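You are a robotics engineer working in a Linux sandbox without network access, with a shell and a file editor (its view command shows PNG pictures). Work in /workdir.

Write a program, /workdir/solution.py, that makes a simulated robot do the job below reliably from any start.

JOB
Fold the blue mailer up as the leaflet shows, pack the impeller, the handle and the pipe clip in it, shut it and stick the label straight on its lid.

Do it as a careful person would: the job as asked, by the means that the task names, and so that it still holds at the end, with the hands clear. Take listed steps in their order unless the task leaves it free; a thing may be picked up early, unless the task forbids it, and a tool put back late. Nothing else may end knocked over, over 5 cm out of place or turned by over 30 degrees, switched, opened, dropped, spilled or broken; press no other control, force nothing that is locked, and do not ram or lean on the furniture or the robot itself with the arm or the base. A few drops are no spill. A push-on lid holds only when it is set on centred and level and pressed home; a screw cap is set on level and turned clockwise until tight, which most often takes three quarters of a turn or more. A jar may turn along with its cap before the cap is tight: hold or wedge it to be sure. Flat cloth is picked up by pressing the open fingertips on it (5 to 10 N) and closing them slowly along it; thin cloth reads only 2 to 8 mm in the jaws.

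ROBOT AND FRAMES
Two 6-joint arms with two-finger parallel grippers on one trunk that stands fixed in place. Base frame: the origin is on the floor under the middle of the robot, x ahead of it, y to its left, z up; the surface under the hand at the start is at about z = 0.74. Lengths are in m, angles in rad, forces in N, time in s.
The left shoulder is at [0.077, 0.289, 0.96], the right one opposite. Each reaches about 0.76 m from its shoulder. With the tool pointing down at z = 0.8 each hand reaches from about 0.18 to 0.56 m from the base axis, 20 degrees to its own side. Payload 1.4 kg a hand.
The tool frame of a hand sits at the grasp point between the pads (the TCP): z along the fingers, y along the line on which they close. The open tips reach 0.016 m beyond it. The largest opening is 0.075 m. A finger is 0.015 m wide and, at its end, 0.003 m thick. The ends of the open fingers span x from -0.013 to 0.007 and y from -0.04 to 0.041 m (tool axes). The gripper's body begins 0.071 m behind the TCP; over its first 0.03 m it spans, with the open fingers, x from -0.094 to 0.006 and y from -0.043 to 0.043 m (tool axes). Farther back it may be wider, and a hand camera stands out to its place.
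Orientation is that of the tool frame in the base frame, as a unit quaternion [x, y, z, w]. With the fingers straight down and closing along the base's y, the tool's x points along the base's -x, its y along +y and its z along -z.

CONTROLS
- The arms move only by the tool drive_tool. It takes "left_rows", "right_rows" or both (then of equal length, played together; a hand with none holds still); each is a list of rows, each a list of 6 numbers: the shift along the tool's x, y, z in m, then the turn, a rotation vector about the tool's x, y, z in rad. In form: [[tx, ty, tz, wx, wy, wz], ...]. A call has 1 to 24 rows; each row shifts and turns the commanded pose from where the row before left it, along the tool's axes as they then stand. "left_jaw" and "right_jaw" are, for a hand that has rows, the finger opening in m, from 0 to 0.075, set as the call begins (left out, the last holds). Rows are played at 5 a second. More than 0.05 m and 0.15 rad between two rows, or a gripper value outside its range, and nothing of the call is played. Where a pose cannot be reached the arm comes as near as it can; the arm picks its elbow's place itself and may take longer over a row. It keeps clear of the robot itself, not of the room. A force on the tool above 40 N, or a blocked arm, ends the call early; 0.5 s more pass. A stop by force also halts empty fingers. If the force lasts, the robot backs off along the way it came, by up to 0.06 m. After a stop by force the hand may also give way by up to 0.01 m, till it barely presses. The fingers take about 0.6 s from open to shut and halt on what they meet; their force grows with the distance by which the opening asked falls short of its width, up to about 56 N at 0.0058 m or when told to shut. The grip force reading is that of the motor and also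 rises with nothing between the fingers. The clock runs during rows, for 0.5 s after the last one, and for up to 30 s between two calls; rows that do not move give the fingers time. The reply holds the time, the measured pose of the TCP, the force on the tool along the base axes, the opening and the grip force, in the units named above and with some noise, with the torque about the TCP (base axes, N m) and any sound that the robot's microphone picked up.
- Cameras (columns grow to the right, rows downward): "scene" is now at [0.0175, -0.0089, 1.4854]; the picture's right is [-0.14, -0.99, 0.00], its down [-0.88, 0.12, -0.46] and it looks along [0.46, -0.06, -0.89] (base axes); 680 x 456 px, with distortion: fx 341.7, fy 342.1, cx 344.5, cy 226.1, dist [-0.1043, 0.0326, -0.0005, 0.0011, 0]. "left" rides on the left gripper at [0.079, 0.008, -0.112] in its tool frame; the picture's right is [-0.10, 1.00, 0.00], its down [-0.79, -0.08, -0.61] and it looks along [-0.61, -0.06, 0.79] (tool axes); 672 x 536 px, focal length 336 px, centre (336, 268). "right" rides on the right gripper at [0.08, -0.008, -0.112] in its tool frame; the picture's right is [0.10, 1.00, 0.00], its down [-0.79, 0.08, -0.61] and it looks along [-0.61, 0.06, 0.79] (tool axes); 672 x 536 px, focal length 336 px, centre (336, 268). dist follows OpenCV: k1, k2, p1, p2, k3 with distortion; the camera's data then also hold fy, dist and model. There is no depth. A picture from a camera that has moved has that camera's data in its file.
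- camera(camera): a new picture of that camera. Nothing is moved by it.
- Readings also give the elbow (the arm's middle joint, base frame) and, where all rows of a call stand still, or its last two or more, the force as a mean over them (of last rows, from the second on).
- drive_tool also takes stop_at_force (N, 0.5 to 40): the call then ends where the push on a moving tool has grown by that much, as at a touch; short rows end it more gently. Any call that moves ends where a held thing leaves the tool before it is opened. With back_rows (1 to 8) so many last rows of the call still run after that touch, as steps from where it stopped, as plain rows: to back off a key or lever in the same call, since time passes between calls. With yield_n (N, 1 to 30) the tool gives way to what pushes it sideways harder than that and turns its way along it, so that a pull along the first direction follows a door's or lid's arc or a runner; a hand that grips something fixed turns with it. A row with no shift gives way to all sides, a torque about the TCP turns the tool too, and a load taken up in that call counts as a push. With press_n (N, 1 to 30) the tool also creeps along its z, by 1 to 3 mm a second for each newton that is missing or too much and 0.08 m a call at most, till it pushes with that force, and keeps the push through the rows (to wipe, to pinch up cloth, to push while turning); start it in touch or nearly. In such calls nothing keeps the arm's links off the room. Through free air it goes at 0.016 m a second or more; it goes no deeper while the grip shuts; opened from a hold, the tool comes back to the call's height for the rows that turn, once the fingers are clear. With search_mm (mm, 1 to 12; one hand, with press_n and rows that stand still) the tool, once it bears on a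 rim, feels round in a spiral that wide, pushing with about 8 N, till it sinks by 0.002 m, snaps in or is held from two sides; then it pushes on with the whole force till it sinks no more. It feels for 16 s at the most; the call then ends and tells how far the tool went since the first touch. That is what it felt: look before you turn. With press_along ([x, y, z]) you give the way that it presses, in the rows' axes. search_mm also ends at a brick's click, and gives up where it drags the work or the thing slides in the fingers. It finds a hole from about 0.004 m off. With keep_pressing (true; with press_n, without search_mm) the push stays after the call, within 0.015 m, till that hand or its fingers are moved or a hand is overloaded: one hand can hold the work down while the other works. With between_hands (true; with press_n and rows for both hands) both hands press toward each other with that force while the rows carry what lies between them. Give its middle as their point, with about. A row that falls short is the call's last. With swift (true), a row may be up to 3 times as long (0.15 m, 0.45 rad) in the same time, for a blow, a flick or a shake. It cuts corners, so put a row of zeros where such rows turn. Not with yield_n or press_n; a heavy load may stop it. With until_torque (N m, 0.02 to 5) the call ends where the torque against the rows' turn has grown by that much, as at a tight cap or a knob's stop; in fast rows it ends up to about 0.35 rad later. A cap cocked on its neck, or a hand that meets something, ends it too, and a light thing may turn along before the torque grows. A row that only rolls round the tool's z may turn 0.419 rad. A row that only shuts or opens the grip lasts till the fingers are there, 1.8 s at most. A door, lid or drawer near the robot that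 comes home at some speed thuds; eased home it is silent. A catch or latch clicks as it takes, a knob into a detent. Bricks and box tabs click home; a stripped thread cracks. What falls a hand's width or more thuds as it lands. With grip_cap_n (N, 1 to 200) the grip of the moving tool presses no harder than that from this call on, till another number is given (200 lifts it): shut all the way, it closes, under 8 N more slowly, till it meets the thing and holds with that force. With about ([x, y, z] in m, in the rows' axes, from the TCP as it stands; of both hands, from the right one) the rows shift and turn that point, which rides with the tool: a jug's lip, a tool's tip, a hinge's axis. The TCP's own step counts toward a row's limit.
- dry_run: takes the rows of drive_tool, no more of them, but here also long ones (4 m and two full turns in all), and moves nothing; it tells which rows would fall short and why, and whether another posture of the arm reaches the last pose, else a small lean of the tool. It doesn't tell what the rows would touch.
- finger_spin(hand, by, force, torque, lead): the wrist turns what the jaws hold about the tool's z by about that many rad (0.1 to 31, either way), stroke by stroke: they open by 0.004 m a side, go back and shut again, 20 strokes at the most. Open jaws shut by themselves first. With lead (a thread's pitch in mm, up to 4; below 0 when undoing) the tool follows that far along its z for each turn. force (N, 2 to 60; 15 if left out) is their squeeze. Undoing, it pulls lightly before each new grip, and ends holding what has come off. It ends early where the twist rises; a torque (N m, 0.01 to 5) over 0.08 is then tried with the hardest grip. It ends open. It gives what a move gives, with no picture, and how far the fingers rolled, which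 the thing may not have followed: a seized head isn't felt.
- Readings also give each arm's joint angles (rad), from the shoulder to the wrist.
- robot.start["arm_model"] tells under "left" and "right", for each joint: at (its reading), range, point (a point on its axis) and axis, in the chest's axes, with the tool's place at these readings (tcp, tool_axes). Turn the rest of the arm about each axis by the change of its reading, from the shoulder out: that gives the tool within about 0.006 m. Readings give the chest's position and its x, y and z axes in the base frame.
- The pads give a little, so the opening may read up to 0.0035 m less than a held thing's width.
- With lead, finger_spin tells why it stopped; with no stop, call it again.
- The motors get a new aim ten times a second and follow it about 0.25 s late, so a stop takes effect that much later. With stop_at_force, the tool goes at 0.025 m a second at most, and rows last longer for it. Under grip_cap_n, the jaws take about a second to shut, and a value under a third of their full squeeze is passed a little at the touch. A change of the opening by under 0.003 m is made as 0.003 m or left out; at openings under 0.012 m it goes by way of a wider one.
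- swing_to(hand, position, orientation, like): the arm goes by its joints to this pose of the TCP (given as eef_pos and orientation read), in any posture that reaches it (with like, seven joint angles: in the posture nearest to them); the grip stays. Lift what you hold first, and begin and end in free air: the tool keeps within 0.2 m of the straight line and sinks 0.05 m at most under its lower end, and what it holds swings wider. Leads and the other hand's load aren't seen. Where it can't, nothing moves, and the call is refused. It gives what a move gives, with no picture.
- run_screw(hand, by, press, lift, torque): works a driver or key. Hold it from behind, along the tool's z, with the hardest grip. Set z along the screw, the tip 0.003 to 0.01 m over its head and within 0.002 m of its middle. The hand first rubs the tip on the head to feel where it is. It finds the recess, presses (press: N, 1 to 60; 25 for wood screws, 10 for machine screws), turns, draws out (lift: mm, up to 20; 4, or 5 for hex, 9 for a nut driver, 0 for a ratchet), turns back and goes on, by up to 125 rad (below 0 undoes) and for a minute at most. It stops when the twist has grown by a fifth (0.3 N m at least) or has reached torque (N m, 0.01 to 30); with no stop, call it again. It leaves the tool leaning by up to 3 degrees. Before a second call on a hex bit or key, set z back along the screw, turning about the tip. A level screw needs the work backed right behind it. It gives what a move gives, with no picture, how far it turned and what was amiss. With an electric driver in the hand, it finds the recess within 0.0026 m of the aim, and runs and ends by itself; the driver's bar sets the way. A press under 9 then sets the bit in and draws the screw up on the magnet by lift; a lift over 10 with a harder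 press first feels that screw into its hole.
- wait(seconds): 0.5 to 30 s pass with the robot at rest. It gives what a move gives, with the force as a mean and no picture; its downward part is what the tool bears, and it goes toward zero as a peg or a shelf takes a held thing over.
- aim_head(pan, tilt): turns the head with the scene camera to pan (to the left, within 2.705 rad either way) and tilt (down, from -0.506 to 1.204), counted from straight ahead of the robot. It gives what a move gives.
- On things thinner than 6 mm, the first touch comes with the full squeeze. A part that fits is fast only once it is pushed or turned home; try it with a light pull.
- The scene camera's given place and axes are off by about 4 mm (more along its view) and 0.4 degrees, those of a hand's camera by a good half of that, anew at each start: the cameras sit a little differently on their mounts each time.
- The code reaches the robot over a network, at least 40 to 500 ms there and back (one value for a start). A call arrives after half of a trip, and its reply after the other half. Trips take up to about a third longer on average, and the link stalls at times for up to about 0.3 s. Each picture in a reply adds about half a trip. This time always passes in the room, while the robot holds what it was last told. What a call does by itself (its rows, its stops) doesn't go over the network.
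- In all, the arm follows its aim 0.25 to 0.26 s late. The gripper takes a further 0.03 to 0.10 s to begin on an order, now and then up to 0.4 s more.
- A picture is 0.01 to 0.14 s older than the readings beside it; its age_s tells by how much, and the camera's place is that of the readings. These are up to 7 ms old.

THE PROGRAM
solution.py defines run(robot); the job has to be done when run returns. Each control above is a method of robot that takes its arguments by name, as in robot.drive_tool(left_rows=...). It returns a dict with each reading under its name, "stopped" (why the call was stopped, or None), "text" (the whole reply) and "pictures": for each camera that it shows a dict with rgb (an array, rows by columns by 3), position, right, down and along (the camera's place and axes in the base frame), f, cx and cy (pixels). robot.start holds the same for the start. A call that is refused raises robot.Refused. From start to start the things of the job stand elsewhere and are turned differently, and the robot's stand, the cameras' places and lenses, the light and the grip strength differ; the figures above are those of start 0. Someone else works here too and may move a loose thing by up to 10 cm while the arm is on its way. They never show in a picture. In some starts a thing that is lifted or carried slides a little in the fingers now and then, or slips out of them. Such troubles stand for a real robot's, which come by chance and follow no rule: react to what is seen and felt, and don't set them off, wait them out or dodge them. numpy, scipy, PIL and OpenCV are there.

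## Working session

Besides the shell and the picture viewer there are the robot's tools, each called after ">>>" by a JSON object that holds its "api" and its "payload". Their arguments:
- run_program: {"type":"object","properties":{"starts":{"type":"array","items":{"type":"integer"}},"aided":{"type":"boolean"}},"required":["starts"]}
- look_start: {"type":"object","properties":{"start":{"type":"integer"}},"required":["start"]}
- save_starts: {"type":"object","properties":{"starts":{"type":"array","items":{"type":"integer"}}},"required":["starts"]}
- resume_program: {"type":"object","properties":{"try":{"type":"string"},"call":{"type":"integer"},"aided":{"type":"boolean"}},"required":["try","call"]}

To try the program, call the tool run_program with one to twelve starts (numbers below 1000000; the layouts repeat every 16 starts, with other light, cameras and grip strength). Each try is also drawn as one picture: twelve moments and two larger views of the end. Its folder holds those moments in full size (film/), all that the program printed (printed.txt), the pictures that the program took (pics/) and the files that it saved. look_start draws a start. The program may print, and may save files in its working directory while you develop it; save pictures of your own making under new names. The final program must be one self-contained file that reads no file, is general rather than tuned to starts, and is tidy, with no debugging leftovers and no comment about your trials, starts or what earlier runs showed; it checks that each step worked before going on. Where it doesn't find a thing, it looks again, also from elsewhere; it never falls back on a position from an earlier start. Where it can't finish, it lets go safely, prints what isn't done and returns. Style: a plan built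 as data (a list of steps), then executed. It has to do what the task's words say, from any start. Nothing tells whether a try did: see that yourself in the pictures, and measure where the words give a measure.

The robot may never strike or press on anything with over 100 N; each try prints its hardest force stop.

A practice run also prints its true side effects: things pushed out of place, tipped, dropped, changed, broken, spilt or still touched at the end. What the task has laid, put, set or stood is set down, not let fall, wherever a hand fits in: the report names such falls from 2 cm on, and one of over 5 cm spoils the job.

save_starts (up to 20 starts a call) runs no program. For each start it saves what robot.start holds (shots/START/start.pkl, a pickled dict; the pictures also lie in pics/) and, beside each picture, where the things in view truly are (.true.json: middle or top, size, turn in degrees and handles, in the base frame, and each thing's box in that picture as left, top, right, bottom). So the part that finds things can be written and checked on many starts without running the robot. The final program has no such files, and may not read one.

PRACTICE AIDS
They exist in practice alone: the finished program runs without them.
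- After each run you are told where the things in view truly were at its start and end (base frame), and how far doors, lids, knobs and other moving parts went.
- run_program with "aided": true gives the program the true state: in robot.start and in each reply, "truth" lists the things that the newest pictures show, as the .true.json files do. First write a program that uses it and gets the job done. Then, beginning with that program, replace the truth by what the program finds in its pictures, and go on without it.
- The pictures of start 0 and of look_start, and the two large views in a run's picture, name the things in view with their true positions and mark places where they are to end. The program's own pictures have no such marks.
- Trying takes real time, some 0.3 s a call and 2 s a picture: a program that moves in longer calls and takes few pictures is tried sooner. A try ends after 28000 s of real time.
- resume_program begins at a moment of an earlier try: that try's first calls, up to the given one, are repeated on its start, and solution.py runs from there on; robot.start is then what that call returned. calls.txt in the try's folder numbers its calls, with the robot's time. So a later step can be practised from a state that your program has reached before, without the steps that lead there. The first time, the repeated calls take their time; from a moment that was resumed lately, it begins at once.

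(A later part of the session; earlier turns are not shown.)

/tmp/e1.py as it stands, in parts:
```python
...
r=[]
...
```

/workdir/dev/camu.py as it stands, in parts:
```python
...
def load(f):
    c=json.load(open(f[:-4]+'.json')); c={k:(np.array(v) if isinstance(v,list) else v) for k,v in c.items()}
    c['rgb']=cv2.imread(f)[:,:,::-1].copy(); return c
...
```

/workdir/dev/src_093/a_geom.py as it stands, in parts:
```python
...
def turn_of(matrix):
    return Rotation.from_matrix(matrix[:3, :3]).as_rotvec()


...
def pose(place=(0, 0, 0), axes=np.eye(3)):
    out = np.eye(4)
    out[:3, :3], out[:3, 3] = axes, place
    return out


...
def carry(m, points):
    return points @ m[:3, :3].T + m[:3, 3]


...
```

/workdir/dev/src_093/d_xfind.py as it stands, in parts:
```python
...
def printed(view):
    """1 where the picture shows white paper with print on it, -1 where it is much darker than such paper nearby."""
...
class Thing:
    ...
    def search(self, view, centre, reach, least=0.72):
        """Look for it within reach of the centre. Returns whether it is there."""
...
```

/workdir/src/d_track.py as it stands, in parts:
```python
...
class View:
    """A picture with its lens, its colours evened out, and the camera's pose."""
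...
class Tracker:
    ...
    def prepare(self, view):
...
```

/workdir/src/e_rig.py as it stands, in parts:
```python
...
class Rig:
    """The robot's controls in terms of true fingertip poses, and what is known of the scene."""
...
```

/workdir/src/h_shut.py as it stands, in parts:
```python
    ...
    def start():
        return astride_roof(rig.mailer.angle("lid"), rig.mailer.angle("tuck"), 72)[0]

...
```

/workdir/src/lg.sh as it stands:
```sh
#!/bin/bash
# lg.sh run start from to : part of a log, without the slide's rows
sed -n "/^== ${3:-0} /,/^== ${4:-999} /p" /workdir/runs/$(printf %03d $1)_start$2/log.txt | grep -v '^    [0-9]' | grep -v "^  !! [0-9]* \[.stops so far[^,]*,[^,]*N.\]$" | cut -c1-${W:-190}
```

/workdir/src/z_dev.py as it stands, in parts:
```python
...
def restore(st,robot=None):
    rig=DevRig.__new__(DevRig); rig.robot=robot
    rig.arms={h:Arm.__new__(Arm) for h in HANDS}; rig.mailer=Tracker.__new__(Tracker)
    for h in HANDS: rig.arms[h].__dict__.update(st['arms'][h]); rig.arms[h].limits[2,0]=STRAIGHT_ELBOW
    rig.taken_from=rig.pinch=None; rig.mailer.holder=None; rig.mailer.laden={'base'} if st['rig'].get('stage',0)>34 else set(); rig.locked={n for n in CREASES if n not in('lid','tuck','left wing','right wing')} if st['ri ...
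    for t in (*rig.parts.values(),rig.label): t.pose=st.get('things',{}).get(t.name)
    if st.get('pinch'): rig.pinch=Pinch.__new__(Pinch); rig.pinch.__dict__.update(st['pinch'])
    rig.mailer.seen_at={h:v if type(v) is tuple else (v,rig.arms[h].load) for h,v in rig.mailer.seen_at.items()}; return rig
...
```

```bash
cd /workdir/src; W=200 ./lg.sh 94 5 44 48 | head -50; ls ../runs/094_start5/look7[23]*.pkl ../runs/094_start5/look74*; cat sh.py
```

```text
== 44 carry_box right 0.41 0.02 30 @683 t=1316
carried #686 r:[-22.1 -88.5  47.7] F[-1  1 12] j9.4/18 box(414,22,31) e(-4,-0,-0) lid=2
== 45 let_wall_go right @686 t=1320
== 46 park right @689 t=1327
== 47 shut_lid left @690 t=1330
lead 8 64 [ 2.7 -2.1  2. ] #698 l:[ 37.3   6.3 176.6] F[ 5 -3  2] j72.2/0 box(414,24,30) e(-7,-0,0) lid=10 tuck=66
lead 11 76 [ 5.5 -4.2  2.9] #700 l:[ 27.7   6.4 166.6] F[ 6 -5  2] j72.2/1 lid=13 tuck=75
lead 15 88 [ 7.9 -5.1  2.8] #702 l:[ 21.    4.2 155.5] F[ 5 -3  3] j72.2/0 box(415,23,31) e(-8,1,-1) back=91 lid=17 tuck=85
lead 18 100 [10.8 -6.   2.8] #704 l:[ 17.1   4.5 142.5] F[0 1 5] j72.2/1 lid=20 tuck=96
close 104 [11.1 -5.5  2.1] #706 l:[ 15.7  -0.7 143.6] F[-5  7  1] j59.3/1 box(418,22,31) e(-11,2,-1) lid=18 tuck=101
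close 114 [11.5 -3.9  0.4] #708 l:[ 16.2  -2.4 141.8] F[ 4 -4  4] j52.6/1 box(418,20,31) e(-11,4,-1) tuck=110
close 125 [10.4 -2.3 -0.1] #710 l:[ 21.6  -3.8 136.4] F[ 3 -5  4] j45.6/1 box(417,19,31) e(-10,5,-1) lid=15 rw=91 tuck=128
roof 27 125 seen 22 125+-7.0 [ 7.3 -1.6 -1.4] #712 l:[ 19.3   1.7 129.2] F[ 4 -3  3] j45.2/1 box(417,19,31) e(-11,0,0) lid=18 tuck=131
roof 36 125 seen 30 125+-7.0 [ 3.5 -2.5 -2.6] #714 l:[ 14.3   1.1 122.5] F[ 3 -4  5] j45.6/2 lid=24 tuck=133
roof 44 125 seen 36 125+-7.0 [ 0.2 -3.1 -4.1] #716 l:[  6.9   1.3 115.4] F[ 2 -3  4] j45.6/2 lid=32
down [-3.1 -3.6 -3.1] #721 l:[-16.3   1.3  88.8] F[1 0 1] j45.6/3 box(415,17,31) e(-8,4,0) lid=64 tuck=125
down [-3.5 -3.4 -1.1] #723 l:[-26.5   1.5  82.6] F[0 3 2] j60.1/1 box(414,17,31) e(-7,4,0) lid=73 tuck=103
down [-2.4 -4.   1.6] #725 l:[-37.6   4.8  75.1] F[1 0 4] j74.1/1 box(409,17,31) e(-2,4,0) lid=81 tuck=98
down [-1.2 -4.7  2.8] #727 l:[-38.8   4.8  70.4] F[1 1 4] j74.1/1 lid=86 tuck=93
down [-0.4 -5.3  2.7] #729 l:[-38.8   4.4  65.7] F[1 0 8] j74.1/0 lid=91 tuck=88
down [-0.2 -6.5  2.5] #731 l:[-37.    4.8  65.9] F[-3  5  5] j74.1/0 
roof 89 90 seen 87 90+-7.0 [-0.2 -6.5  2.5] #734 l:[-31.1   6.1 155.9] F[ 0  0 -2] j74.1/0 box(409,17,31) e(-6,3,1) 
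shut 87 86 #737 box(409,17,31) e(-8,2,0) 
== 48 take_label @737 t=1390
../runs/094_start5/look734.pkl
../runs/094_start5/look737.pkl
../runs/094_start5/look740.pkl
../runs/094_start5/look741.pkl
../runs/094_start5/look743.pkl
../runs/094_start5/look746.pkl
#!/usr/bin/env python3
"sh.py run[:start] cols scale n...: montage of looks with the model's outline as it was before (red) and after (green) a refit"
import sys,glob,pickle,cv2,numpy as np
sys.path.insert(0,'/workdir'); import solution as S
r,_,st=sys.argv[1].partition(':')
d=glob.glob(f'/workdir/runs/{int(r):03d}_start{st or "*"}')[0]; cols=int(sys.argv[2]); sc=float(sys.argv[3]); ims=[]
for n in sys.argv[4:]:
    plain=n.endswith('p'); n=int(n.rstrip('p')); c,pic,st,fresh=pickle.load(open(f'{d}/look{n:03d}.pkl','rb')); k=S.restore(st).mailer
    v=S.View(c,pic); k.prepare(v); im=cv2.resize(np.asarray(pic['rgb'])[:,:,::-1],None,fx=sc,fy=sc,interpolation=cv2.INTER_AREA if sc<1 else cv2.INTER_CUBIC)
    if not plain:
        for p in k.outline(v)[2]: cv2.circle(im,tuple(map(int,(p+0.5)*sc)),0,(0,0,255),-1)
        k.update(v)
        for p in k.outline(v)[2]: cv2.circle(im,tuple(map(int,(p+0.5)*sc)),1,(0,255,0),-1)
    if c!='scene': im=im[::-1,::-1].copy()
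    cv2.putText(im,f'{n} {c}',(3,14),0,0.5,(0,255,255),1); ims.append(im)
H=max(i.shape[0] for i in ims);W=max(i.shape[1] for i in ims)
g=np.zeros((H*((len(ims)+cols-1)//cols),W*cols,3),np.uint8)
for k,i in enumerate(ims): g[k//cols*H:k//cols*H+i.shape[0],k%cols*W:k%cols*W+i.shape[1]]=i
cv2.imwrite('/tmp/m.png',g)
```

```bash
cd /workdir/src; ./sh.py 94:5 2 1.0 737 740 741p 807; ls ../runs/094_start5/look7[3-9]*
```

```text
../runs/094_start5/look734.pkl
../runs/094_start5/look737.pkl
../runs/094_start5/look740.pkl
../runs/094_start5/look741.pkl
../runs/094_start5/look743.pkl
../runs/094_start5/look746.pkl
../runs/094_start5/look759.pkl
../runs/094_start5/look763.pkl
../runs/094_start5/look767.pkl
../runs/094_start5/look771.pkl
../runs/094_start5/look774.pkl
../runs/094_start5/look792.pkl
../runs/094_start5/look798.pklTraceback (most recent call last):
  File "/workdir/src/./sh.py", line 8, in <module>
    plain=n.endswith('p'); n=int(n.rstrip('p')); c,pic,st,fresh=pickle.load(open(f'{d}/look{n:03d}.pkl','rb')); k=S.restore(st).mailer
                                                                            ~~~~^^^^^^^^^^^^^^^^^^^^^^^^^^^^^
FileNotFoundError: [Errno 2] No such file or directory: '/workdir/runs/094_start5/look807.pkl'
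```

View /tmp/m.png

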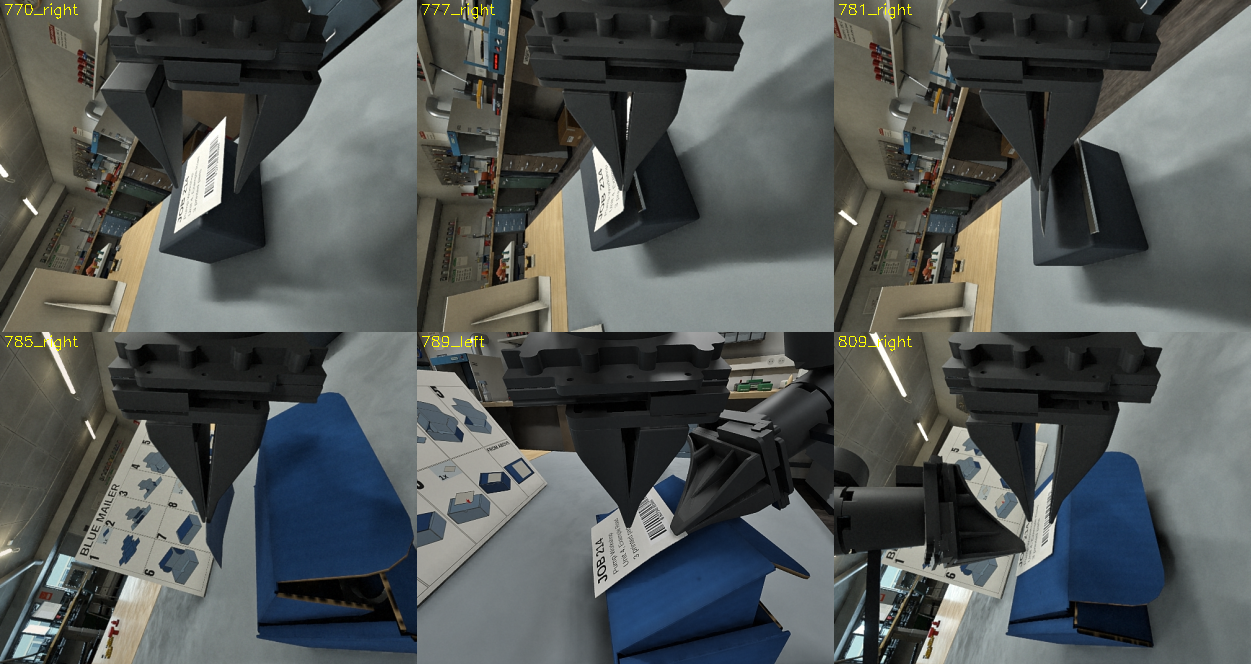

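```bash
cd /workdir/src; ./sh.py 94:5 3 0.7 737 740 741p 759 763 798; sed -n 740,762p ../runs/094_start5/calls.txt | tr '\n' ';'
```

```text
740 1394.0 s camera;741 1394.5 s camera;742 1400.6 s drive_tool;743 1400.7 s camera;744 1403.6 s drive_tool;745 1404.6 s drive_tool;746 1404.6 s camera;747 1406.7 s drive_tool;748 1406.7 s camera;749 1409.0 s drive_tool;750 1411.4 s drive_tool;751 1411.4 s camera;752 1413.5 s drive_tool;753 1413.6 s camera;754 1416.0 s drive_tool;755 1416.1 s camera;756 1418.9 s drive_tool;757 1419.0 s camera;758 1423.1 s drive_tool;759 1423.1 s camera;760 1425.6 s drive_tool;761 1426.6 s drive_tool;762 1430.4 s drive_tool;
```

View /tmp/m.png

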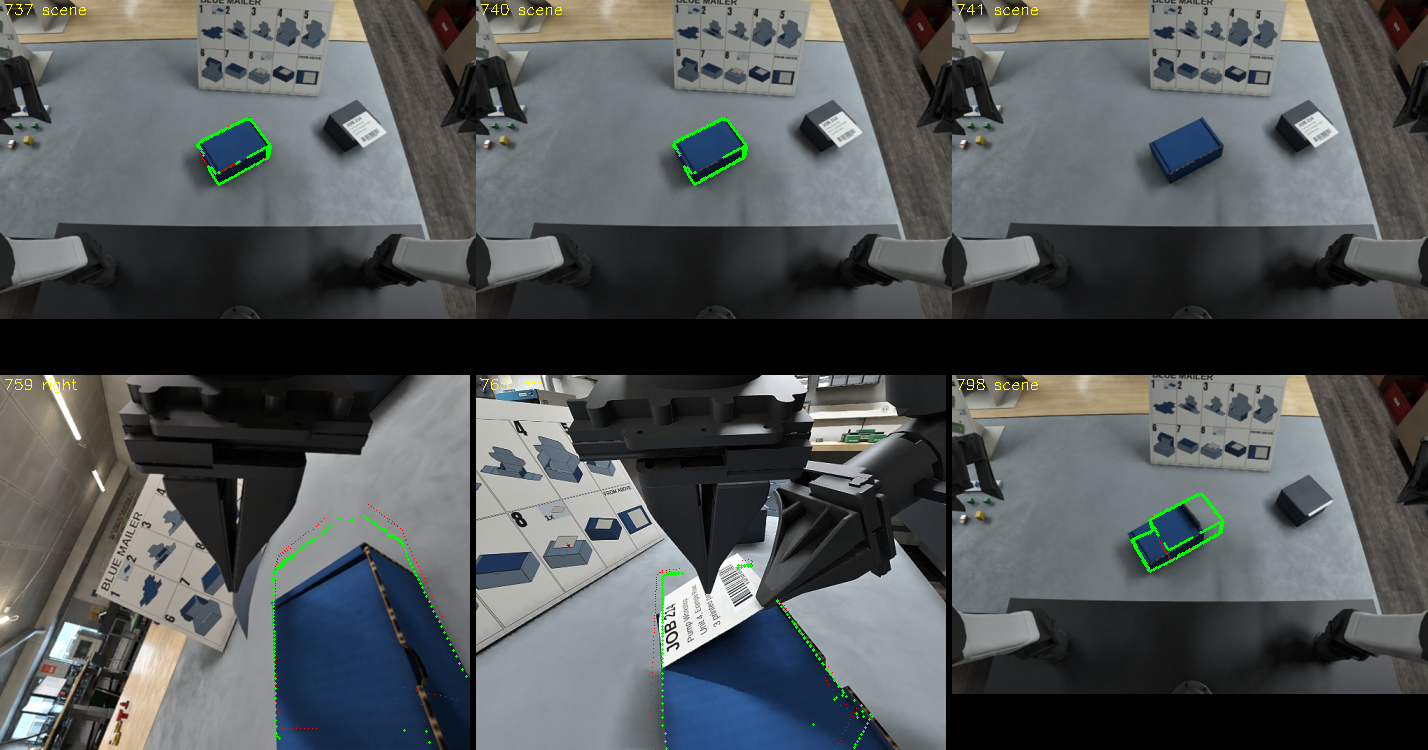

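```bash
cd /workdir/src; cat d_xfind.py; W=200 ./lg.sh 94 8 | head -20; ls ../runs/094_start8/look* | head; sed -n '/^== 5 /,/^== 6 /p' ../runs/094_start7/log.txt | grep -v "\['stops so far[^]]*N'\]$" | cut -c1-170 | head -60
```

```text
# ---------------------------------------------------------------- searching

class Chart:
    """A picture redrawn on a level plane. Rows run along x, columns along y."""

    def __init__(self, view, height, centre, reach, cell):
        self.view, self.height, self.cell = view, height, cell
        self.corner = np.subtract(centre[:2], reach)
        x, y = np.meshgrid(*[low + np.arange(2 * r / cell) * cell for low, r in
                             zip(self.corner, np.broadcast_to(reach, 2))], indexing="ij")
        self.places = np.dstack([x, y])
        points = np.c_[x.ravel(), y.ravel(), np.full(x.size, height)]
        self.pixels = view.project(points).reshape(*x.shape, 2).astype(np.float32)
        ahead = view.depth(points) > 0.6 * np.linalg.norm(points - view.eye, axis=1)
        self.seen = ahead.reshape(x.shape) & ~view.covered(self.pixels)

    def draw(self, image):
        return cv2.remap(image.astype(np.float32), self.pixels, None, cv2.INTER_LINEAR) * self.seen

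    def stamp(self, shapes, radius):
        """Outlines (in metres about the middle), each with its value, as a small square map."""
        n = int(radius / self.cell)
        fine = np.zeros((3 * (2 * n + 1),) * 2, np.float32)
        for outline, value in shapes:
            cv2.fillPoly(fine, [np.round(3 * (outline[:, 1::-1] / self.cell + n) + 1).astype(np.int32)], value)
        return cv2.GaussianBlur(cv2.resize(fine, (2 * n + 1,) * 2, interpolation=cv2.INTER_AREA), (0, 0), 0.6)

    def match(self, image, stamps):
        """The best fit of any of the stamps, which are given by their yaw: score (1 at best), x, y, yaw."""
        def spread(values, kernel):
            return cv2.filter2D(values.astype(np.float32), -1, kernel, borderType=cv2.BORDER_CONSTANT)

        evidence, best = self.draw(image), (-1, 0, 0, 0)
        for yaw, (stamp, window) in stamps.items():
            own = spread(0.25 + 0.75 * self.seen, stamp ** 2)
            scores = 2 * spread(evidence, stamp) / (spread(evidence ** 2, window) + np.maximum(own, 0.6 * (stamp ** 2).sum()))
            k = np.unravel_index(scores.argmax(), scores.shape)
            best = max(best, (scores[k], *self.places[k], yaw))
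        return best


def ring(radius, start, end, centre=0.0):
    return [(radius * cos(a), centre + radius * sin(a)) for a in np.linspace(start, end, 24)]


def oblong(x0, x1, y):
    return [(x0, -y), (x1, -y), (x1, y), (x0, y)]


def coloured(low, high, view):
    """Where the picture has a strong colour with a hue between these degrees."""
    hue, saturation, value = cv2.split(cv2.cvtColor(view.rgb / 255, cv2.COLOR_RGB2HSV))
    inside = np.minimum(hue - low, high - hue) / 4
    return np.clip(inside, 0, 1) * np.clip((saturation - 0.3) / 0.2, 0, 1) * (value > 0.1)


def lighter(view, size):
    """How much lighter than its surroundings each pixel is, as a ratio's logarithm."""
    grey = view.rgb.mean(2)
    small = cv2.resize(grey, None, fx=0.25, fy=0.25, interpolation=cv2.INTER_AREA)
    around = cv2.medianBlur(np.clip(small, 0, 255).astype(np.uint8), size)
    return np.log((grey + 8) / (cv2.resize(around, grey.shape[::-1]) + 8.0))


def white(view):
    colourless = view.rgb.min(2) > 0.72 * view.rgb.max(2)
    return np.clip((lighter(view, 35 if view.name in HANDS else 11) - 0.04) / 0.16, 0, 1) * colourless


def printed(view):
    """1 where the picture shows white paper with print on it, -1 where it is much darker than such paper nearby."""
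    def square(mm):
        return np.ones((int(mm * (1.6 if view.name in HANDS else 0.42)) | 1,) * 2, np.uint8)

    grey = view.rgb.min(2)
    paper = cv2.morphologyEx(grey, cv2.MORPH_CLOSE, square(20))
    ink = np.clip((1 - grey / (paper + 1) - 0.08) / 0.1, 0, 1) * (paper > 0.85 * cv2.dilate(paper, square(60)))
    near = cv2.dilate(cv2.blur(ink.astype(np.float32), square(24).shape), square(50)) > 0.25
    share = paper / (cv2.dilate(paper * near, square(120)) + 1)
    return np.where(share > 0.72, near * np.clip((share - 0.72) / 0.15, 0, 1), np.clip((share - 0.72) / 0.15, -1, 0))


class Thing:
    """Something with a known outline (mm) at a known height, and where it was last seen."""

    def __init__(self, name, test, height, shapes, yaws=range(0, 360, 6), margin=7):
        self.name, self.test, self.height, self.yaws, self.margin = name, test, height, yaws, margin
        self.shapes = [(np.c_[outline, np.zeros(len(outline))] * MM, value) for outline, value in shapes]
        self.radius = max(np.linalg.norm(outline, axis=1).max() for outline, _ in self.shapes)
        self.pose = None

    def search(self, view, centre, reach, least=0.72):
        """Look for it within reach of the centre. Returns whether it is there."""
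        def stamps(yaws):
            made = {}
            for yaw in yaws:
                stamp = chart.stamp([(outline @ about("z", yaw).T, value) for outline, value in self.shapes],
                                    self.radius + (self.margin + 3) * MM)
                edge = np.ones((2 * int(self.margin * MM / chart.cell) + 1,) * 2, np.uint8)
                made[yaw] = stamp, cv2.dilate((np.abs(stamp) > 0.1).astype(np.float32), edge)
            return made

        evidence = self.test(view)
        chart = Chart(view, self.height, centre, np.add(reach, self.radius), 2.5 * MM)
        _, x, y, yaw = chart.match(evidence, stamps(self.yaws))
        chart = Chart(view, self.height, (x, y), self.radius + 0.02, MM)
        self.score, x, y, yaw = chart.match(evidence, stamps(yaw + np.arange(-6, 7, 1.5)))
        if self.score > least:
            self.pose = pose((x, y, self.height), about("z", yaw))
        return self.score > least


def make_parts():
    bar = [(47.5, -15), (47.5, 4), (36.5, 15), (-36.5, 15), (-47.5, 4), (-47.5, -15),
           (-36.5, -15), (-36.5, -1), (-31, 4), (31, 4), (36.5, -1), (36.5, -15)]
    plate = [(-27, -20), (27, -20), (27, -12), (-27, -12)]
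    clasp = ring(20.5, 118, 422, 2.5) + ring(15, 422, 118, 2.5)
    return {part.name: part for part in (
        Thing("handle", partial(coloured, 38, 68), TABLE + 9 * MM, [(bar, 1)]),
        Thing("impeller", partial(coloured, 4, 36), TABLE + 7 * MM, [(ring(26.5, 0, 360), 1)], yaws=[0]),
        Thing("pipe clip", white, TABLE + 15 * MM, [(plate, 1), (clasp, 1)]))}


LABEL_LONG, LABEL_WIDE, OVERHANG = 91, 100, 23
LABEL = oblong(0, LABEL_LONG, LABEL_WIDE / 2)
FEEDER_TOP = TABLE + 75 * MM


def make_label():
    """The label on its feeder. Its origin is the middle of the edge that stands out."""
    shapes = [(oblong(-16, OVERHANG + 100, 68), -1), (LABEL, 1)]
    return Thing("label", printed, FEEDER_TOP, shapes, range(-54, 55, 6), margin=0)


def fit_sheet(view, place, outline, sigma):
    """Fit the outline (mm) of a white sheet to a picture, from a guess of its pose with this doubt (mm, degrees).

    Returns the pose, and the share of the edge in view that matches."""
    sheet = Panel("", None, None, None, outline)
    rim, out, grey = sheet.rim[:, :3], sheet.rim[:, 3:], view.rgb.min(2)
    cov = np.diag(np.square(np.multiply(sigma, [MM] * 3 + [DEG] * 3)))
    change, steps = np.zeros(6), np.arange(-40, 40.1, 0.5)

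    def drawn(x, points):
        return view.project(carry(place @ pose(x[:3], turn(x[3:])), points))

    for k in range(10):
        pixels = drawn(change, rim)
        along = drawn(change, rim + np.cross(out, UP) * MM) - pixels
        normals = along[:, ::-1] * (1, -1) / np.linalg.norm(along, axis=1)[:, None]
        normals *= np.sign(((drawn(change, rim + out * MM) - pixels) * normals).sum(1))[:, None]
        jac = np.array([((drawn(change + 1e-4 * unit, rim) - pixels) * normals).sum(1) * 1e4 for unit in np.eye(6)]).T
        spread = np.hypot(1, np.sqrt(((jac @ cov) * jac).sum(1)) * 0.55 ** k)
        line = pixels[:, None] + normals[:, None] * steps[None, :, None]
        shade, covered = view.sample(grey, line), view.covered(line)
        paper = np.percentile(view.sample(grey, drawn(change, rim - out * 12 * MM)), 80)
        inside = np.min([np.roll(shade, n, 1) for n in (3, 6, 9)], 0)
        outside = np.max([np.roll(shade, -n, 1) for n in (3, 6, 9)], 0)
        slope = np.roll(shade, 1, 1) - np.roll(shade, -1, 1)
        good = (inside > 0.72 * paper) & (outside < 0.9 * inside) & (np.abs(steps) < np.minimum(35, 3 * spread)[:, None])
        good &= ~np.roll(covered, 4, 1) & ~np.roll(covered, -4, 1)
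        miss, ok = steps[np.where(good, slope, -1).argmax(1)], good.any(1)
        step = np.zeros(6)
        for _ in range(4):
            weight = ok / spread / (1 + ((miss - jac @ step) / spread) ** 2) ** 2
            step = np.linalg.solve(np.linalg.inv(cov) + jac.T @ (weight[:, None] * jac),
                                   jac.T @ (weight * miss) - np.linalg.solve(cov, change))
        change += step
    shown = ~view.covered(pixels)
    return place @ pose(change[:3], turn(change[3:])), (ok & (np.abs(miss) < 1.6)).sum() / max(shown.sum(), len(rim) / 2)
== 0 look_round @0 t=0
EXC 0 @6 the right hand can't reach [0.4, -0.3, 1.05] ['look_round', 'find_label', 'travel']
Trouble in finding the things: the right hand can't reach [0.4, -0.3, 1.05].
== 0 look_round @8 t=18
EXC 0 @14 the right hand can't reach [0.4, -0.3, 1.05] ['look_round', 'find_label', 'travel']
Trouble in finding the things: the right hand can't reach [0.4, -0.3, 1.05].
== 0 look_round @16 t=34
EXC 0 @22 the right hand can't reach [0.4, -0.3, 1.05] ['look_round', 'find_label', 'travel']
Trouble in finding the things: the right hand can't reach [0.4, -0.3, 1.05].
== 0 look_round @24 t=48
EXC 0 @30 the right hand can't reach [0.4, -0.3, 1.05] ['look_round', 'find_label', 'travel']
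Trouble in finding the things: the right hand can't reach [0.4, -0.3, 1.05].
Not done: finding the things; putting the impeller aside; putting the handle aside; putting the pipe clip aside; raising the back wall; flattening the lid's wing; folding the left side wall; folding t
END 0 32
../runs/094_start8/look004.pkl
../runs/094_start8/look005.pkl
../runs/094_start8/look006.pkl
../runs/094_start8/look012.pkl
../runs/094_start8/look013.pkl
../runs/094_start8/look014.pkl
../runs/094_start8/look020.pkl
../runs/094_start8/look021.pkl
../runs/094_start8/look022.pkl
../runs/094_start8/look028.pkl
== 5 lay_out @71 t=147
stroke right 3 [256.  -89.6   0. ] [ 4.3  2.5 -8.7] to [357.1  45.1] -0 #71 
  look73 right 222/243 jump 20 agree 0.99
    1 [-14.9  -3.6  -0.1] [ 3.7  2.  -3. ] -8.6 #77 box(322,-21,-57) e(1,-4,0) 
    2 [-44.4 -15.1  -0. ] [ 9.   5.4 -3. ] -19.3 #78 
  !! 79 ['stops so far: 1, the hardest at 40 N', 'stopped in row 5 (right hand): the force on the tool passed its limit at 40 N (the readings are from after the stop); th
EXC 5 @80 the move was cut short: stopped in row 5 (right hand): the force on the tool passed its limit at 40 N (the rea ['lay_out', 'shove', 'stroke']
Trouble in raising the back wall: the move was cut short: stopped in row 5 (right hand): the force on the tool passed its limit at 40 N (the readings are from after the s
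stock front-1/? back-0/? lid1/0.0 tuck-1/0.0 lo-1/? lt1/? li1/? lfe-1/0.0 lbe-0/? lw-1/? ro-1/? rt0/? ri0/? rfe0/? rbe0/0.0 rw2/0.0 #86 box(325,-13,-54) e(1,-3,-0) 
== 4 step_back @86 t=179 r-res [-58.3 -82.5  98.  -86.  -61.3 -28.2]
back #89 
== 5 lay_out @89 t=184 r-res [-57.4 -82.3  99.7 -86.1 -61.9 -32.2]
stroke right 3 [256.  -89.6   0. ] [ 4.3  2.5 -8.7] to [359.9  48.7] 0 #89 
    1 [-30.8  -8.1  -0.2] [ 5.6  3.1 -3. ] -15.1 #95 
    2 [-57.8 -19.4   0.1] [ 9.   6.9 -3. ] -22.1 #96 
  !! 97 ['stops so far: 2, the hardest at 40 N', 'stopped in row 7 (right hand): the force on the tool passed its limit at 40 N (the readings are from after the stop); th
EXC 5 @98 the move was cut short: stopped in row 7 (right hand): the force on the tool passed its limit at 40 N (the rea ['lay_out', 'shove', 'stroke']
Trouble in raising the back wall: the move was cut short: stopped in row 7 (right hand): the force on the tool passed its limit at 40 N (the readings are from after the s
stock front-0/? back0/? lid0/0.0 tuck-2/0.0 lo-0/? lt-0/? li1/? lfe-0/0.0 lbe0/? lw-1/? ro-0/? rt1/? ri0/? rfe0/? rbe0/0.0 rw2/0.0 #104 box(324,-3,-55) e(2,-2,-0) 
== 4 step_back @104 t=217
back #107 
== 5 lay_out @107 t=222
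stroke right 3 [256.  -89.6   0. ] [ 5.   0.  -8.7] to [360.   52.9] -6 #107 
    1 [-7.8 -5.6  0.4] [ 2.8  1.5 -3. ] -5.5 #113 
    2 [-36.6 -17.8  -0.5] [ 8.2  3.3 -3. ] -16.4 #114 
    3 [66.3 21.7 45.7] [ 3.   1.5 -3. ] -0.1 #115 box(329,-1,-51) e(-3,-4,-4) 
    4 [15.5  8.8  3.5] [ 0.6  0.4 -3. ] 3.8 #116 
    5 [-3.8  1.8 -1.2] [ 1.   0.2 -3. ] -0.3 #117 
    6 [0.  1.9 1. ] [ 1.1  0.1 -3. ] -0.2 #118 
    7 [ 0.3 -0.1  0.1] [ 1.   0.1 -3. ] 0.1 #119 
    8 [-0.1 -0.6  0.1] [ 1.   0.2 -3. ] -0.0 #120 
    9 [0.1 0.4 1.1] [ 1.1  0.2 -3. ] -0.3 #121 
    10 [ 0.1 -0.6  1. ] [ 1.2  0.3 -3. ] -0.3 #122 
  end [ 0.1 -0.6  1. ] #122 
shoved #126 box(329,-1,-51) e(2,-3,-0) 
stroke left 3 [ 69. 205.   0.] [ 2.6  0.  -9.7] to [262.   13.2] -23 #126 
  look128 left 91/93 jump 23 agree 0.99
    1 [ 3.2 -6.   0.4] [-1.   1.5 -3. ] 0.5 #132 
    2 [ 5.8 -6.6 -0.3] [-1.6  2.1 -3. ] 1.2 #133 box(320,3,-47) e(12,-6,-4) 
    3 [ 4.  -3.2 -0.4] [-2.   2.4 -3. ] 0.9 #134 box(306,7,-40) e(26,-10,-11) 
    4 [ 2.3 -0.3 -0.2] [-2.2  2.4 -3. ] 0.5 #135 box(291,10,-34) e(41,-13,-17) 
    5 [-0.2  1.8 -0.1] [-2.2  2.2 -3. ] -0.0 #136 box(277,10,-27) e(55,-13,-24) 
    6 [ 1.3  0.8 -0.1] [-2.4  2.1 -3. ] 0.3 #137 box(264,9,-21) e(68,-12,-30) 
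  end [ 1.3  0.8 -0.1] #137 
shoved #141 box(263,9,-21) e(1,-3,0) 
stroke right 3 [256.  -89.6   0. ] [ 2.6  0.  -9.7] to [269.7  34.7] 0 #141 
    1 [-6.5 -5.3  0.4] [ 1.   1.6 -3. ] -1.3 #147 
    2 [-14.5 -19.8   0.2] [ 2.1  3.4 -3. ] -2.4 #148 box(263,10,-20) e(2,-4,-1) 
    3 [20.3 17.6  1.5] [ 0.1  1.7 -3. ] 3.2 #149 box(270,24,-7) e(-5,-18,-14) 
    4 [7.3 2.8 0.3] [-0.5  1.5 -3. ] 0.9 #150 box(270,27,-5) e(-5,-21,-16) 
    5 [ -0.  -10.5   0.1] [-0.5  2.4 -3. ] -0.5 #151 box(270,31,-2) e(-5,-25,-19) 
    5 [-0.6 -5.7  0. ] [-0.5  2.9 -3. ] -0.3 #152 box(269,32,-1) e(-4,-26,-20) 
    5 [-0.8 -4.   0. ] [-0.4  3.2 -3. ] -0.2 #153 
    5 [-0.7 -3.4  0. ] [-0.4  3.5 -3. ] -0.2 #154 
  end [-0.7 -3.4  0. ] #154 
shoved #158 box(268,35,0) e(2,-3,0) 
stroke left 8 [ 30. 200.   3.] [ 0.1 -1.6 -9.9] to [325.  20.] 0 #158 
stroke right 8 [  30. -200.    3.] [ 0.1  1.6 -9.9] to [325.  20.] 0 #163 
    1 [6.5 0.6 0.2] [ 2.7 -0.8 -8. ] -0.0 [-0.9 -1.1  0. ] [ 3.2 -0.6 -8. ] -0.1 #169 box(282,34,-1) e(-10,-1,1) 
    2 [ 0.8  2.4 -0.2] [ 2.6 -1.2 -8. ] 0.0 [-2.6  0.9  0.1] [ 3.4 -0.7 -8. ] -0.1 #170 box(294,31,-1) e(-22,2,1) 
```

```bash
cd /workdir/src; cat > /tmp/l8.py <<'E'
import sys,pickle,cv2,numpy as np
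sys.path.insert(0,'/workdir'); import solution as S
ims=[]
for f in sys.argv[1:]:
    c,pic,st,fresh=pickle.load(open(f'/workdir/runs/{f}.pkl','rb')); r=S.restore(st); v=S.View(c,pic); r.mailer.prepare(v)
    ok=r.label.search(v,(0.42,-0.38),(0.25,0.24),0); sys.stdout.write(f'{f} {r.label.score:.2f} {r.label.pose[:2,3]} {S.turn_of(r.label.pose)[2]/S.DEG}\n')
    e=S.printed(v); a=np.asarray(pic['rgb'])[:,:,::-1]; b=np.dstack([(e+1)*127]*3).astype(np.uint8)
    ims.append(np.hstack([a,b]))
cv2.imwrite('/tmp/m.png',np.vstack(ims))
E
python3 /tmp/l8.py 094_start8/look005; ls /workdir/dev/*.py | head -40
```

```text
094_start8/look005 0.48 [ 0.7 -0.1] -18.0
/workdir/dev/an4.py
/workdir/dev/base0.py
/workdir/dev/blank.py
/workdir/dev/camu.py
/workdir/dev/dp.py
/workdir/dev/e1.py
/workdir/dev/e10.py
/workdir/dev/e11.py
/workdir/dev/e12.py
/workdir/dev/e2.py
/workdir/dev/e3.py
/workdir/dev/e4.py
/workdir/dev/e5.py
/workdir/dev/e6.py
/workdir/dev/e7.py
/workdir/dev/e8.py
/workdir/dev/e9.py
/workdir/dev/f_fold_tuckedge.py
/workdir/dev/f_fold_wing.py
/workdir/dev/fit0.py
/workdir/dev/flex.py
/workdir/dev/flex2.py
/workdir/dev/g2.py
/workdir/dev/geo.py
/workdir/dev/items.py
/workdir/dev/kin0.py
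/workdir/dev/lab1.py
/workdir/dev/lab2.py
/workdir/dev/lab3.py
/workdir/dev/lay.py
/workdir/dev/lib1.py
/workdir/dev/main.py
/workdir/dev/mont.py
/workdir/dev/p1.py
/workdir/dev/p2.py
/workdir/dev/pk.py
/workdir/dev/pk2.py
/workdir/dev/pk3.py
/workdir/dev/t.py
/workdir/dev/t1.py
```

View /tmp/m.png

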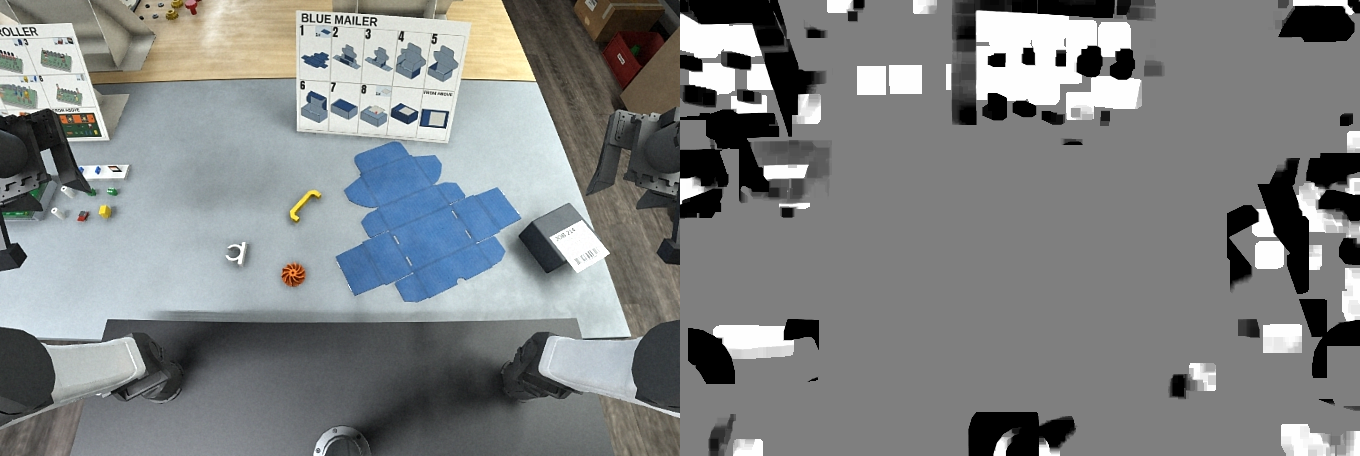

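>>> {"api": "save_starts", "payload": {"starts": [16,17,18,19,20,21,22,23,24,25,26,27,28,29,30,31,40,56,72,88]}}

```text
shots/16: start.pkl, pics/000_scene.true.json, pics/000_right.true.json, pics/000_left.true.json
shots/17: start.pkl, pics/000_scene.true.json, pics/000_right.true.json, pics/000_left.true.json
shots/18: start.pkl, pics/000_scene.true.json, pics/000_right.true.json, pics/000_left.true.json
shots/19: start.pkl, pics/000_scene.true.json, pics/000_right.true.json, pics/000_left.true.json
shots/20: start.pkl, pics/000_scene.true.json, pics/000_right.true.json, pics/000_left.true.json
shots/21: start.pkl, pics/000_scene.true.json, pics/000_right.true.json, pics/000_left.true.json
shots/22: start.pkl, pics/000_scene.true.json, pics/000_right.true.json, pics/000_left.true.json
shots/23: start.pkl, pics/000_scene.true.json, pics/000_right.true.json, pics/000_left.true.json
shots/24: start.pkl, pics/000_scene.true.json, pics/000_right.true.json, pics/000_left.true.json
shots/25: start.pkl, pics/000_scene.true.json, pics/000_right.true.json, pics/000_left.true.json
shots/26: start.pkl, pics/000_scene.true.json, pics/000_right.true.json, pics/000_left.true.json
shots/27: start.pkl, pics/000_scene.true.json, pics/000_right.true.json, pics/000_left.true.json
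shots/28: start.pkl, pics/000_scene.true.json, pics/000_right.true.json, pics/000_left.true.json
shots/29: start.pkl, pics/000_scene.true.json, pics/000_right.true.json, pics/000_left.true.json
shots/30: start.pkl, pics/000_scene.true.json, pics/000_right.true.json, pics/000_left.true.json
shots/31: start.pkl, pics/000_scene.true.json, pics/000_right.true.json, pics/000_left.true.json
shots/40: start.pkl, pics/000_scene.true.json, pics/000_right.true.json, pics/000_left.true.json
shots/56: start.pkl, pics/000_scene.true.json, pics/000_right.true.json, pics/000_left.true.json
shots/72: start.pkl, pics/000_scene.true.json, pics/000_right.true.json, pics/000_left.true.json
shots/88: start.pkl, pics/000_scene.true.json, pics/000_right.true.json, pics/000_left.true.json
```

>>> {"api": "save_starts", "payload": {"starts": [32,33,34,35,36,37,38,39,41,42,43,44,45,46,47,48,49,50,51,52]}}

```text
shots/32: start.pkl, pics/000_scene.true.json, pics/000_right.true.json, pics/000_left.true.json
shots/33: start.pkl, pics/000_scene.true.json, pics/000_right.true.json, pics/000_left.true.json
shots/34: start.pkl, pics/000_scene.true.json, pics/000_right.true.json, pics/000_left.true.json
shots/35: start.pkl, pics/000_scene.true.json, pics/000_right.true.json, pics/000_left.true.json
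shots/36: start.pkl, pics/000_scene.true.json, pics/000_right.true.json, pics/000_left.true.json
shots/37: start.pkl, pics/000_scene.true.json, pics/000_right.true.json, pics/000_left.true.json
shots/38: start.pkl, pics/000_scene.true.json, pics/000_right.true.json, pics/000_left.true.json
shots/39: start.pkl, pics/000_scene.true.json, pics/000_right.true.json, pics/000_left.true.json
shots/41: start.pkl, pics/000_scene.true.json, pics/000_right.true.json, pics/000_left.true.json
shots/42: start.pkl, pics/000_scene.true.json, pics/000_right.true.json, pics/000_left.true.json
shots/43: start.pkl, pics/000_scene.true.json, pics/000_right.true.json, pics/000_left.true.json
shots/44: start.pkl, pics/000_scene.true.json, pics/000_right.true.json, pics/000_left.true.json
shots/45: start.pkl, pics/000_scene.true.json, pics/000_right.true.json, pics/000_left.true.json
shots/46: start.pkl, pics/000_scene.true.json, pics/000_right.true.json, pics/000_left.true.json
shots/47: start.pkl, pics/000_scene.true.json, pics/000_right.true.json, pics/000_left.true.json
shots/48: start.pkl, pics/000_scene.true.json, pics/000_right.true.json, pics/000_left.true.json
shots/49: start.pkl, pics/000_scene.true.json, pics/000_right.true.json, pics/000_left.true.json
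shots/50: start.pkl, pics/000_scene.true.json, pics/000_right.true.json, pics/000_left.true.json
shots/51: start.pkl, pics/000_scene.true.json, pics/000_right.true.json, pics/000_left.true.json
shots/52: start.pkl, pics/000_scene.true.json, pics/000_right.true.json, pics/000_left.true.json
```

```bash
cd /workdir/src; cat > /tmp/det.py <<'E'
import sys,pickle,cv2,json,glob,numpy as np
sys.path.insert(0,'/workdir'); import solution as S
class R: pass
ims=[]
for s in sorted(int(d.split('/')[-1]) for d in glob.glob('/workdir/shots/*')):
    st=pickle.load(open(f'/workdir/shots/{s}/start.pkl','rb')); T={t['name']:t for t in (lambda j:j if type(j) is list else j['things'])(json.load(open(f'/workdir/shots/{s}/pics/000_scene.true.json')))}
    r=R(); r.start=st; rig=S.Rig(r); v=S.View('scene',st['pictures']['scene']); rig.mailer.prepare(v)
    o=f'{s:3d} '
    for th,c,re in [(rig.label,(0.42,-0.38),(0.25,0.24))]+[(p,(0.42,0.15),(0.27,0.42)) for p in rig.parts.values()]:
        th.search(v,c,re,-1)
        t=T.get(th.name)
        p=S.carry(th.pose,np.array([0.0455,0,0])) if th.name=='label' else th.pose[:3,3]
        e=np.hypot(*(p[:2]-t['centre'][:2]))*1e3 if t else -1
        o+=f"{th.name[:3]} {th.score:.2f} e{e:3.0f}{'!' if th.score>0.72 and not 0<=e<15 else '?' if th.score<=0.72 else ' '} "
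    f=T.get('label feeder'); b=T.get('blue mailer')
    sys.stdout.write(o+f" feeder {f and f['centre'][:2]} {f and f['yaw']} box {b and b['centre'][:2]} {b and b['yaw']} grey {np.median(v.rgb[150:300]):.0f}\n")
    ims.append(cv2.putText(cv2.resize(np.asarray(st['pictures']['scene']['rgb'])[:,:,::-1],(204,137),interpolation=cv2.INTER_AREA),str(s),(2,14),0,0.5,(0,255,255),1))
ims+=[ims[0]*0]*(-len(ims)%8)
cv2.imwrite('/tmp/m.png',np.vstack([np.hstack(ims[k:k+8]) for k in range(0,len(ims),8)]))
E
time python3 /tmp/det.py
```

```text
  0 lab 0.49 e351? han 0.92 e  6  imp 0.74 e 10  pip 0.74 e144!  feeder None None box [0.395, -0.12] -68.0 grey 108
  1 lab 0.51 e453? han 0.86 e  3  imp 0.99 e  4  pip 0.87 e  3   feeder None None box [0.305, -0.021] -112.0 grey 110
  2 lab 0.78 e  4  han 0.90 e  1  imp 0.99 e  3  pip 0.72 e374!  feeder [0.309, -0.376] -97.0 box [0.491, -0.005] -152.0 grey 122
  3 lab 0.21 e391? han 0.00 e724? imp 0.94 e  6  pip 0.71 e190?  feeder None None box [0.396, -0.176] -97.0 grey 98
  4 lab 0.91 e  5  han 0.86 e  8  imp 0.99 e  7  pip 0.92 e  4   feeder [0.381, -0.391] -93.0 box [0.387, -0.105] -117.0 grey 86
  5 lab 0.56 e361? han 0.77 e 21! imp 0.97 e 20! pip 0.95 e 27!  feeder None None box [0.327, -0.083] -104.0 grey 106
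  6 lab 0.76 e387! han 0.76 e  4  imp 0.99 e  3  pip 0.95 e  7   feeder None None box [0.298, -0.04] -103.0 grey 102
  7 lab 0.60 e396? han 0.83 e  8  imp 0.88 e  7  pip 0.91 e  6   feeder None None box [0.322, -0.021] -147.0 grey 114
  8 lab 0.49 e559? han 0.83 e  8  imp 0.99 e  6  pip 0.97 e  8   feeder None None box [0.389, -0.215] -65.0 grey 154
  9 lab 0.51 e520? han 0.83 e 12  imp 0.98 e 12  pip 0.97 e 10   feeder None None box [0.331, 0.04] -94.0 grey 102
 10 lab 0.45 e478? han 0.00 e699? imp 0.99 e  4  pip 0.61 e463?  feeder None None box [0.331, -0.155] -114.0 grey 86
 11 lab 0.97 e  7  han 0.81 e  9  imp 0.98 e  5  pip 0.95 e 11   feeder [0.264, -0.319] -119.0 box [0.256, 0.042] -98.0 grey 115
 12 lab 0.49 e360? han 0.85 e  6  imp 0.88 e  5  pip 0.96 e  8   feeder None None box [0.272, 0.047] -117.0 grey 99
 13 lab 0.72 e275? han 0.74 e  2  imp 0.99 e  2  pip 0.70 e 65?  feeder None None box [0.436, -0.102] -61.0 grey 119
 14 lab 0.41 e579? han 0.80 e  5  imp 0.96 e  1  pip 0.97 e  5   feeder None None box [0.254, -0.045] -88.0 grey 103
 15 lab 0.58 e  9? han 0.78 e 11  imp 0.98 e 10  pip 0.95 e 10   feeder [0.426, -0.289] -82.0 box [0.582, -0.053] 98.0 grey 106
 16 lab 0.43 e626? han 0.77 e  5  imp 0.90 e  0  pip 0.67 e403?  feeder None None box [0.395, -0.12] -68.0 grey 94
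 17 lab 0.30 e489? han 0.87 e  2  imp 0.99 e  1  pip 0.78 e166!  feeder None None box [0.305, -0.021] -112.0 grey 86
 18 lab 0.82 e  7  han 0.89 e  9  imp 0.99 e 14  pip 0.74 e 45!  feeder [0.31, -0.376] -97.0 box [0.491, -0.005] -152.0 grey 88
 19 lab 0.49 e458? han 0.00 e724? imp 0.00 e538? pip 0.79 e219!  feeder None None box [0.396, -0.176] -97.0 grey 92
 20 lab 0.89 e  9  han 0.00 e723? imp 0.94 e  4  pip 0.73 e 70!  feeder [0.381, -0.391] -93.0 box [0.387, -0.105] -117.0 grey 70
 21 lab 0.44 e504? han 0.81 e  4  imp 0.98 e  2  pip 0.94 e  6   feeder None None box [0.327, -0.083] -104.0 grey 80
 22 lab 0.79 e  5  han 0.83 e  5  imp 0.98 e  6  pip 0.91 e  4   feeder None None box [0.298, -0.04] -103.0 grey 98
 23 lab 0.50 e484? han 0.79 e  2  imp 0.94 e  1  pip 0.74 e216!  feeder None None box [0.322, -0.021] -147.0 grey 99
 24 lab 0.42 e666? han 0.00 e653? imp 0.22 e 19? pip 0.97 e  3   feeder None None box [0.389, -0.214] -65.0 grey 84
 25 lab 0.62 e  3? han 0.70 e  6? imp 0.91 e  4  pip 0.96 e  4   feeder None None box [0.331, 0.04] -94.0 grey 112
 26 lab 0.47 e489? han 0.88 e 10  imp 0.96 e  9  pip 0.69 e287?  feeder None None box [0.331, -0.155] -114.0 grey 95
 27 lab 0.96 e  0  han 0.78 e  1  imp 0.98 e  2  pip 0.93 e  5   feeder [0.264, -0.319] -119.0 box [0.256, 0.042] -98.0 grey 121
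 28 lab 0.61 e270? han 0.85 e  1  imp 0.94 e  5  pip 0.95 e  2   feeder None None box [0.272, 0.047] -117.0 grey 97
 29 lab 0.83 e  2  han 0.85 e  7  imp 0.99 e  7  pip 0.64 e465?  feeder [0.573, -0.4] -83.0 box [0.436, -0.102] -61.0 grey 130
 30 lab 0.62 e293? han 0.78 e 15  imp 0.98 e 12  pip 0.91 e 11   feeder None None box [0.254, -0.045] -88.0 grey 112
 31 lab 0.82 e  2  han 0.76 e  7  imp 0.98 e  6  pip 0.97 e  7   feeder [0.426, -0.289] -82.0 box [0.582, -0.053] 98.0 grey 119
 32 lab 0.56 e400? han 0.86 e  2  imp 0.98 e  2  pip 0.95 e  4   feeder None None box [0.395, -0.12] -68.0 grey 102
 33 lab 0.54 e412? han 0.86 e 12  imp 0.99 e 12  pip 0.80 e 15   feeder None None box [0.305, -0.021] -112.0 grey 141
 34 lab 0.90 e  4  han 0.89 e  3  imp 0.98 e  1  pip 0.75 e372!  feeder [0.309, -0.376] -97.0 box [0.491, -0.005] -152.0 grey 111
 35 lab 0.58 e562? han 0.00 e724? imp 0.00 e 35? pip 0.68 e280?  feeder None None box [0.396, -0.176] -97.0 grey 106
 36 lab 0.86 e  9  han 0.84 e  6  imp 0.99 e  7  pip 0.96 e  6   feeder [0.381, -0.391] -93.0 box [0.387, -0.105] -117.0 grey 98
 37 lab 0.42 e565? han 0.80 e  6  imp 0.98 e  4  pip 0.96 e  8   feeder None None box [0.327, -0.083] -104.0 grey 126
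 38 lab 0.43 e324? han 0.78 e  4  imp 0.99 e  8  pip 0.96 e  4   feeder None None box [0.298, -0.04] -103.0 grey 117
 39 lab 0.24 e447? han 0.82 e  5  imp 0.94 e  3  pip 0.96 e  6   feeder None None box [0.322, -0.021] -147.0 grey 145
 40 lab 0.46 e677? han 0.00 e653? imp 0.00 e501? pip 0.97 e  7   feeder None None box [0.389, -0.215] -65.0 grey 89
 41 lab 0.98 e  3  han 0.84 e  7  imp 0.99 e  7  pip 0.98 e  7   feeder [0.435, -0.249] -110.0 box [0.331, 0.04] -94.0 grey 104
 42 lab 0.65 e380? han 0.86 e  5  imp 0.99 e  5  pip 0.96 e  5   feeder [0.513, -0.436] -53.0 box [0.331, -0.155] -114.0 grey 137
 43 lab 0.97 e  7  han 0.76 e  6  imp 0.98 e  5  pip 0.68 e734?  feeder [0.264, -0.319] -119.0 box [0.256, 0.042] -98.0 grey 106
 44 lab 0.25 e467? han 0.86 e  1  imp 0.98 e  1  pip 0.96 e  3   feeder None None box [0.272, 0.047] -117.0 grey 146
 45 lab 0.78 e  4  han 0.87 e  4  imp 0.99 e  2  pip 0.72 e432?  feeder [0.573, -0.4] -83.0 box [0.436, -0.102] -61.0 grey 121
 46 lab 0.62 e507? han 0.00 e866? imp 0.86 e 11  pip 0.95 e 12   feeder None None box [0.254, -0.045] -88.0 grey 105
 47 lab 0.61 e  7? han 0.00 e841? imp 0.42 e 14? pip 0.97 e  6   feeder [0.426, -0.289] -82.0 box [0.582, -0.053] 98.0 grey 129
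 48 lab 0.37 e622? han 0.91 e  2  imp 0.00 e679? pip 0.90 e  2   feeder None None box [0.395, -0.12] -68.0 grey 107
 49 lab 0.41 e432? han 0.81 e 15  imp 0.99 e 14  pip 0.73 e 15!  feeder None None box [0.305, -0.021] -112.0 grey 109
 50 lab 0.93 e  6  han 0.90 e  4  imp 0.98 e  3  pip 0.72 e380!  feeder [0.309, -0.376] -97.0 box [0.491, -0.005] -152.0 grey 115
 51 lab 0.40 e459? han 0.00 e724? imp 0.98 e  5  pip 0.90 e  4   feeder None None box [0.396, -0.176] -97.0 grey 91
 52 lab 0.60 e427? han 0.00 e723? imp 0.87 e  3  pip 0.77 e501!  feeder None None box [0.387, -0.105] -117.0 grey 97
 56 lab 0.58 e645? han 0.00 e653? imp 0.89 e  4  pip 0.97 e  2   feeder None None box [0.389, -0.215] -65.0 grey 112
 72 lab 0.77 e  9  han 0.00 e653? imp 0.00 e501? pip 0.97 e 10   feeder None None box [0.389, -0.214] -65.0 grey 82
 88 lab 0.45 e679? han 0.01 e 22? imp 0.99 e  1  pip 0.98 e  4   feeder None None box [0.389, -0.215] -65.0 grey 106
real	3m50.845s
user	3m49.833s
sys	0m0.507s
```

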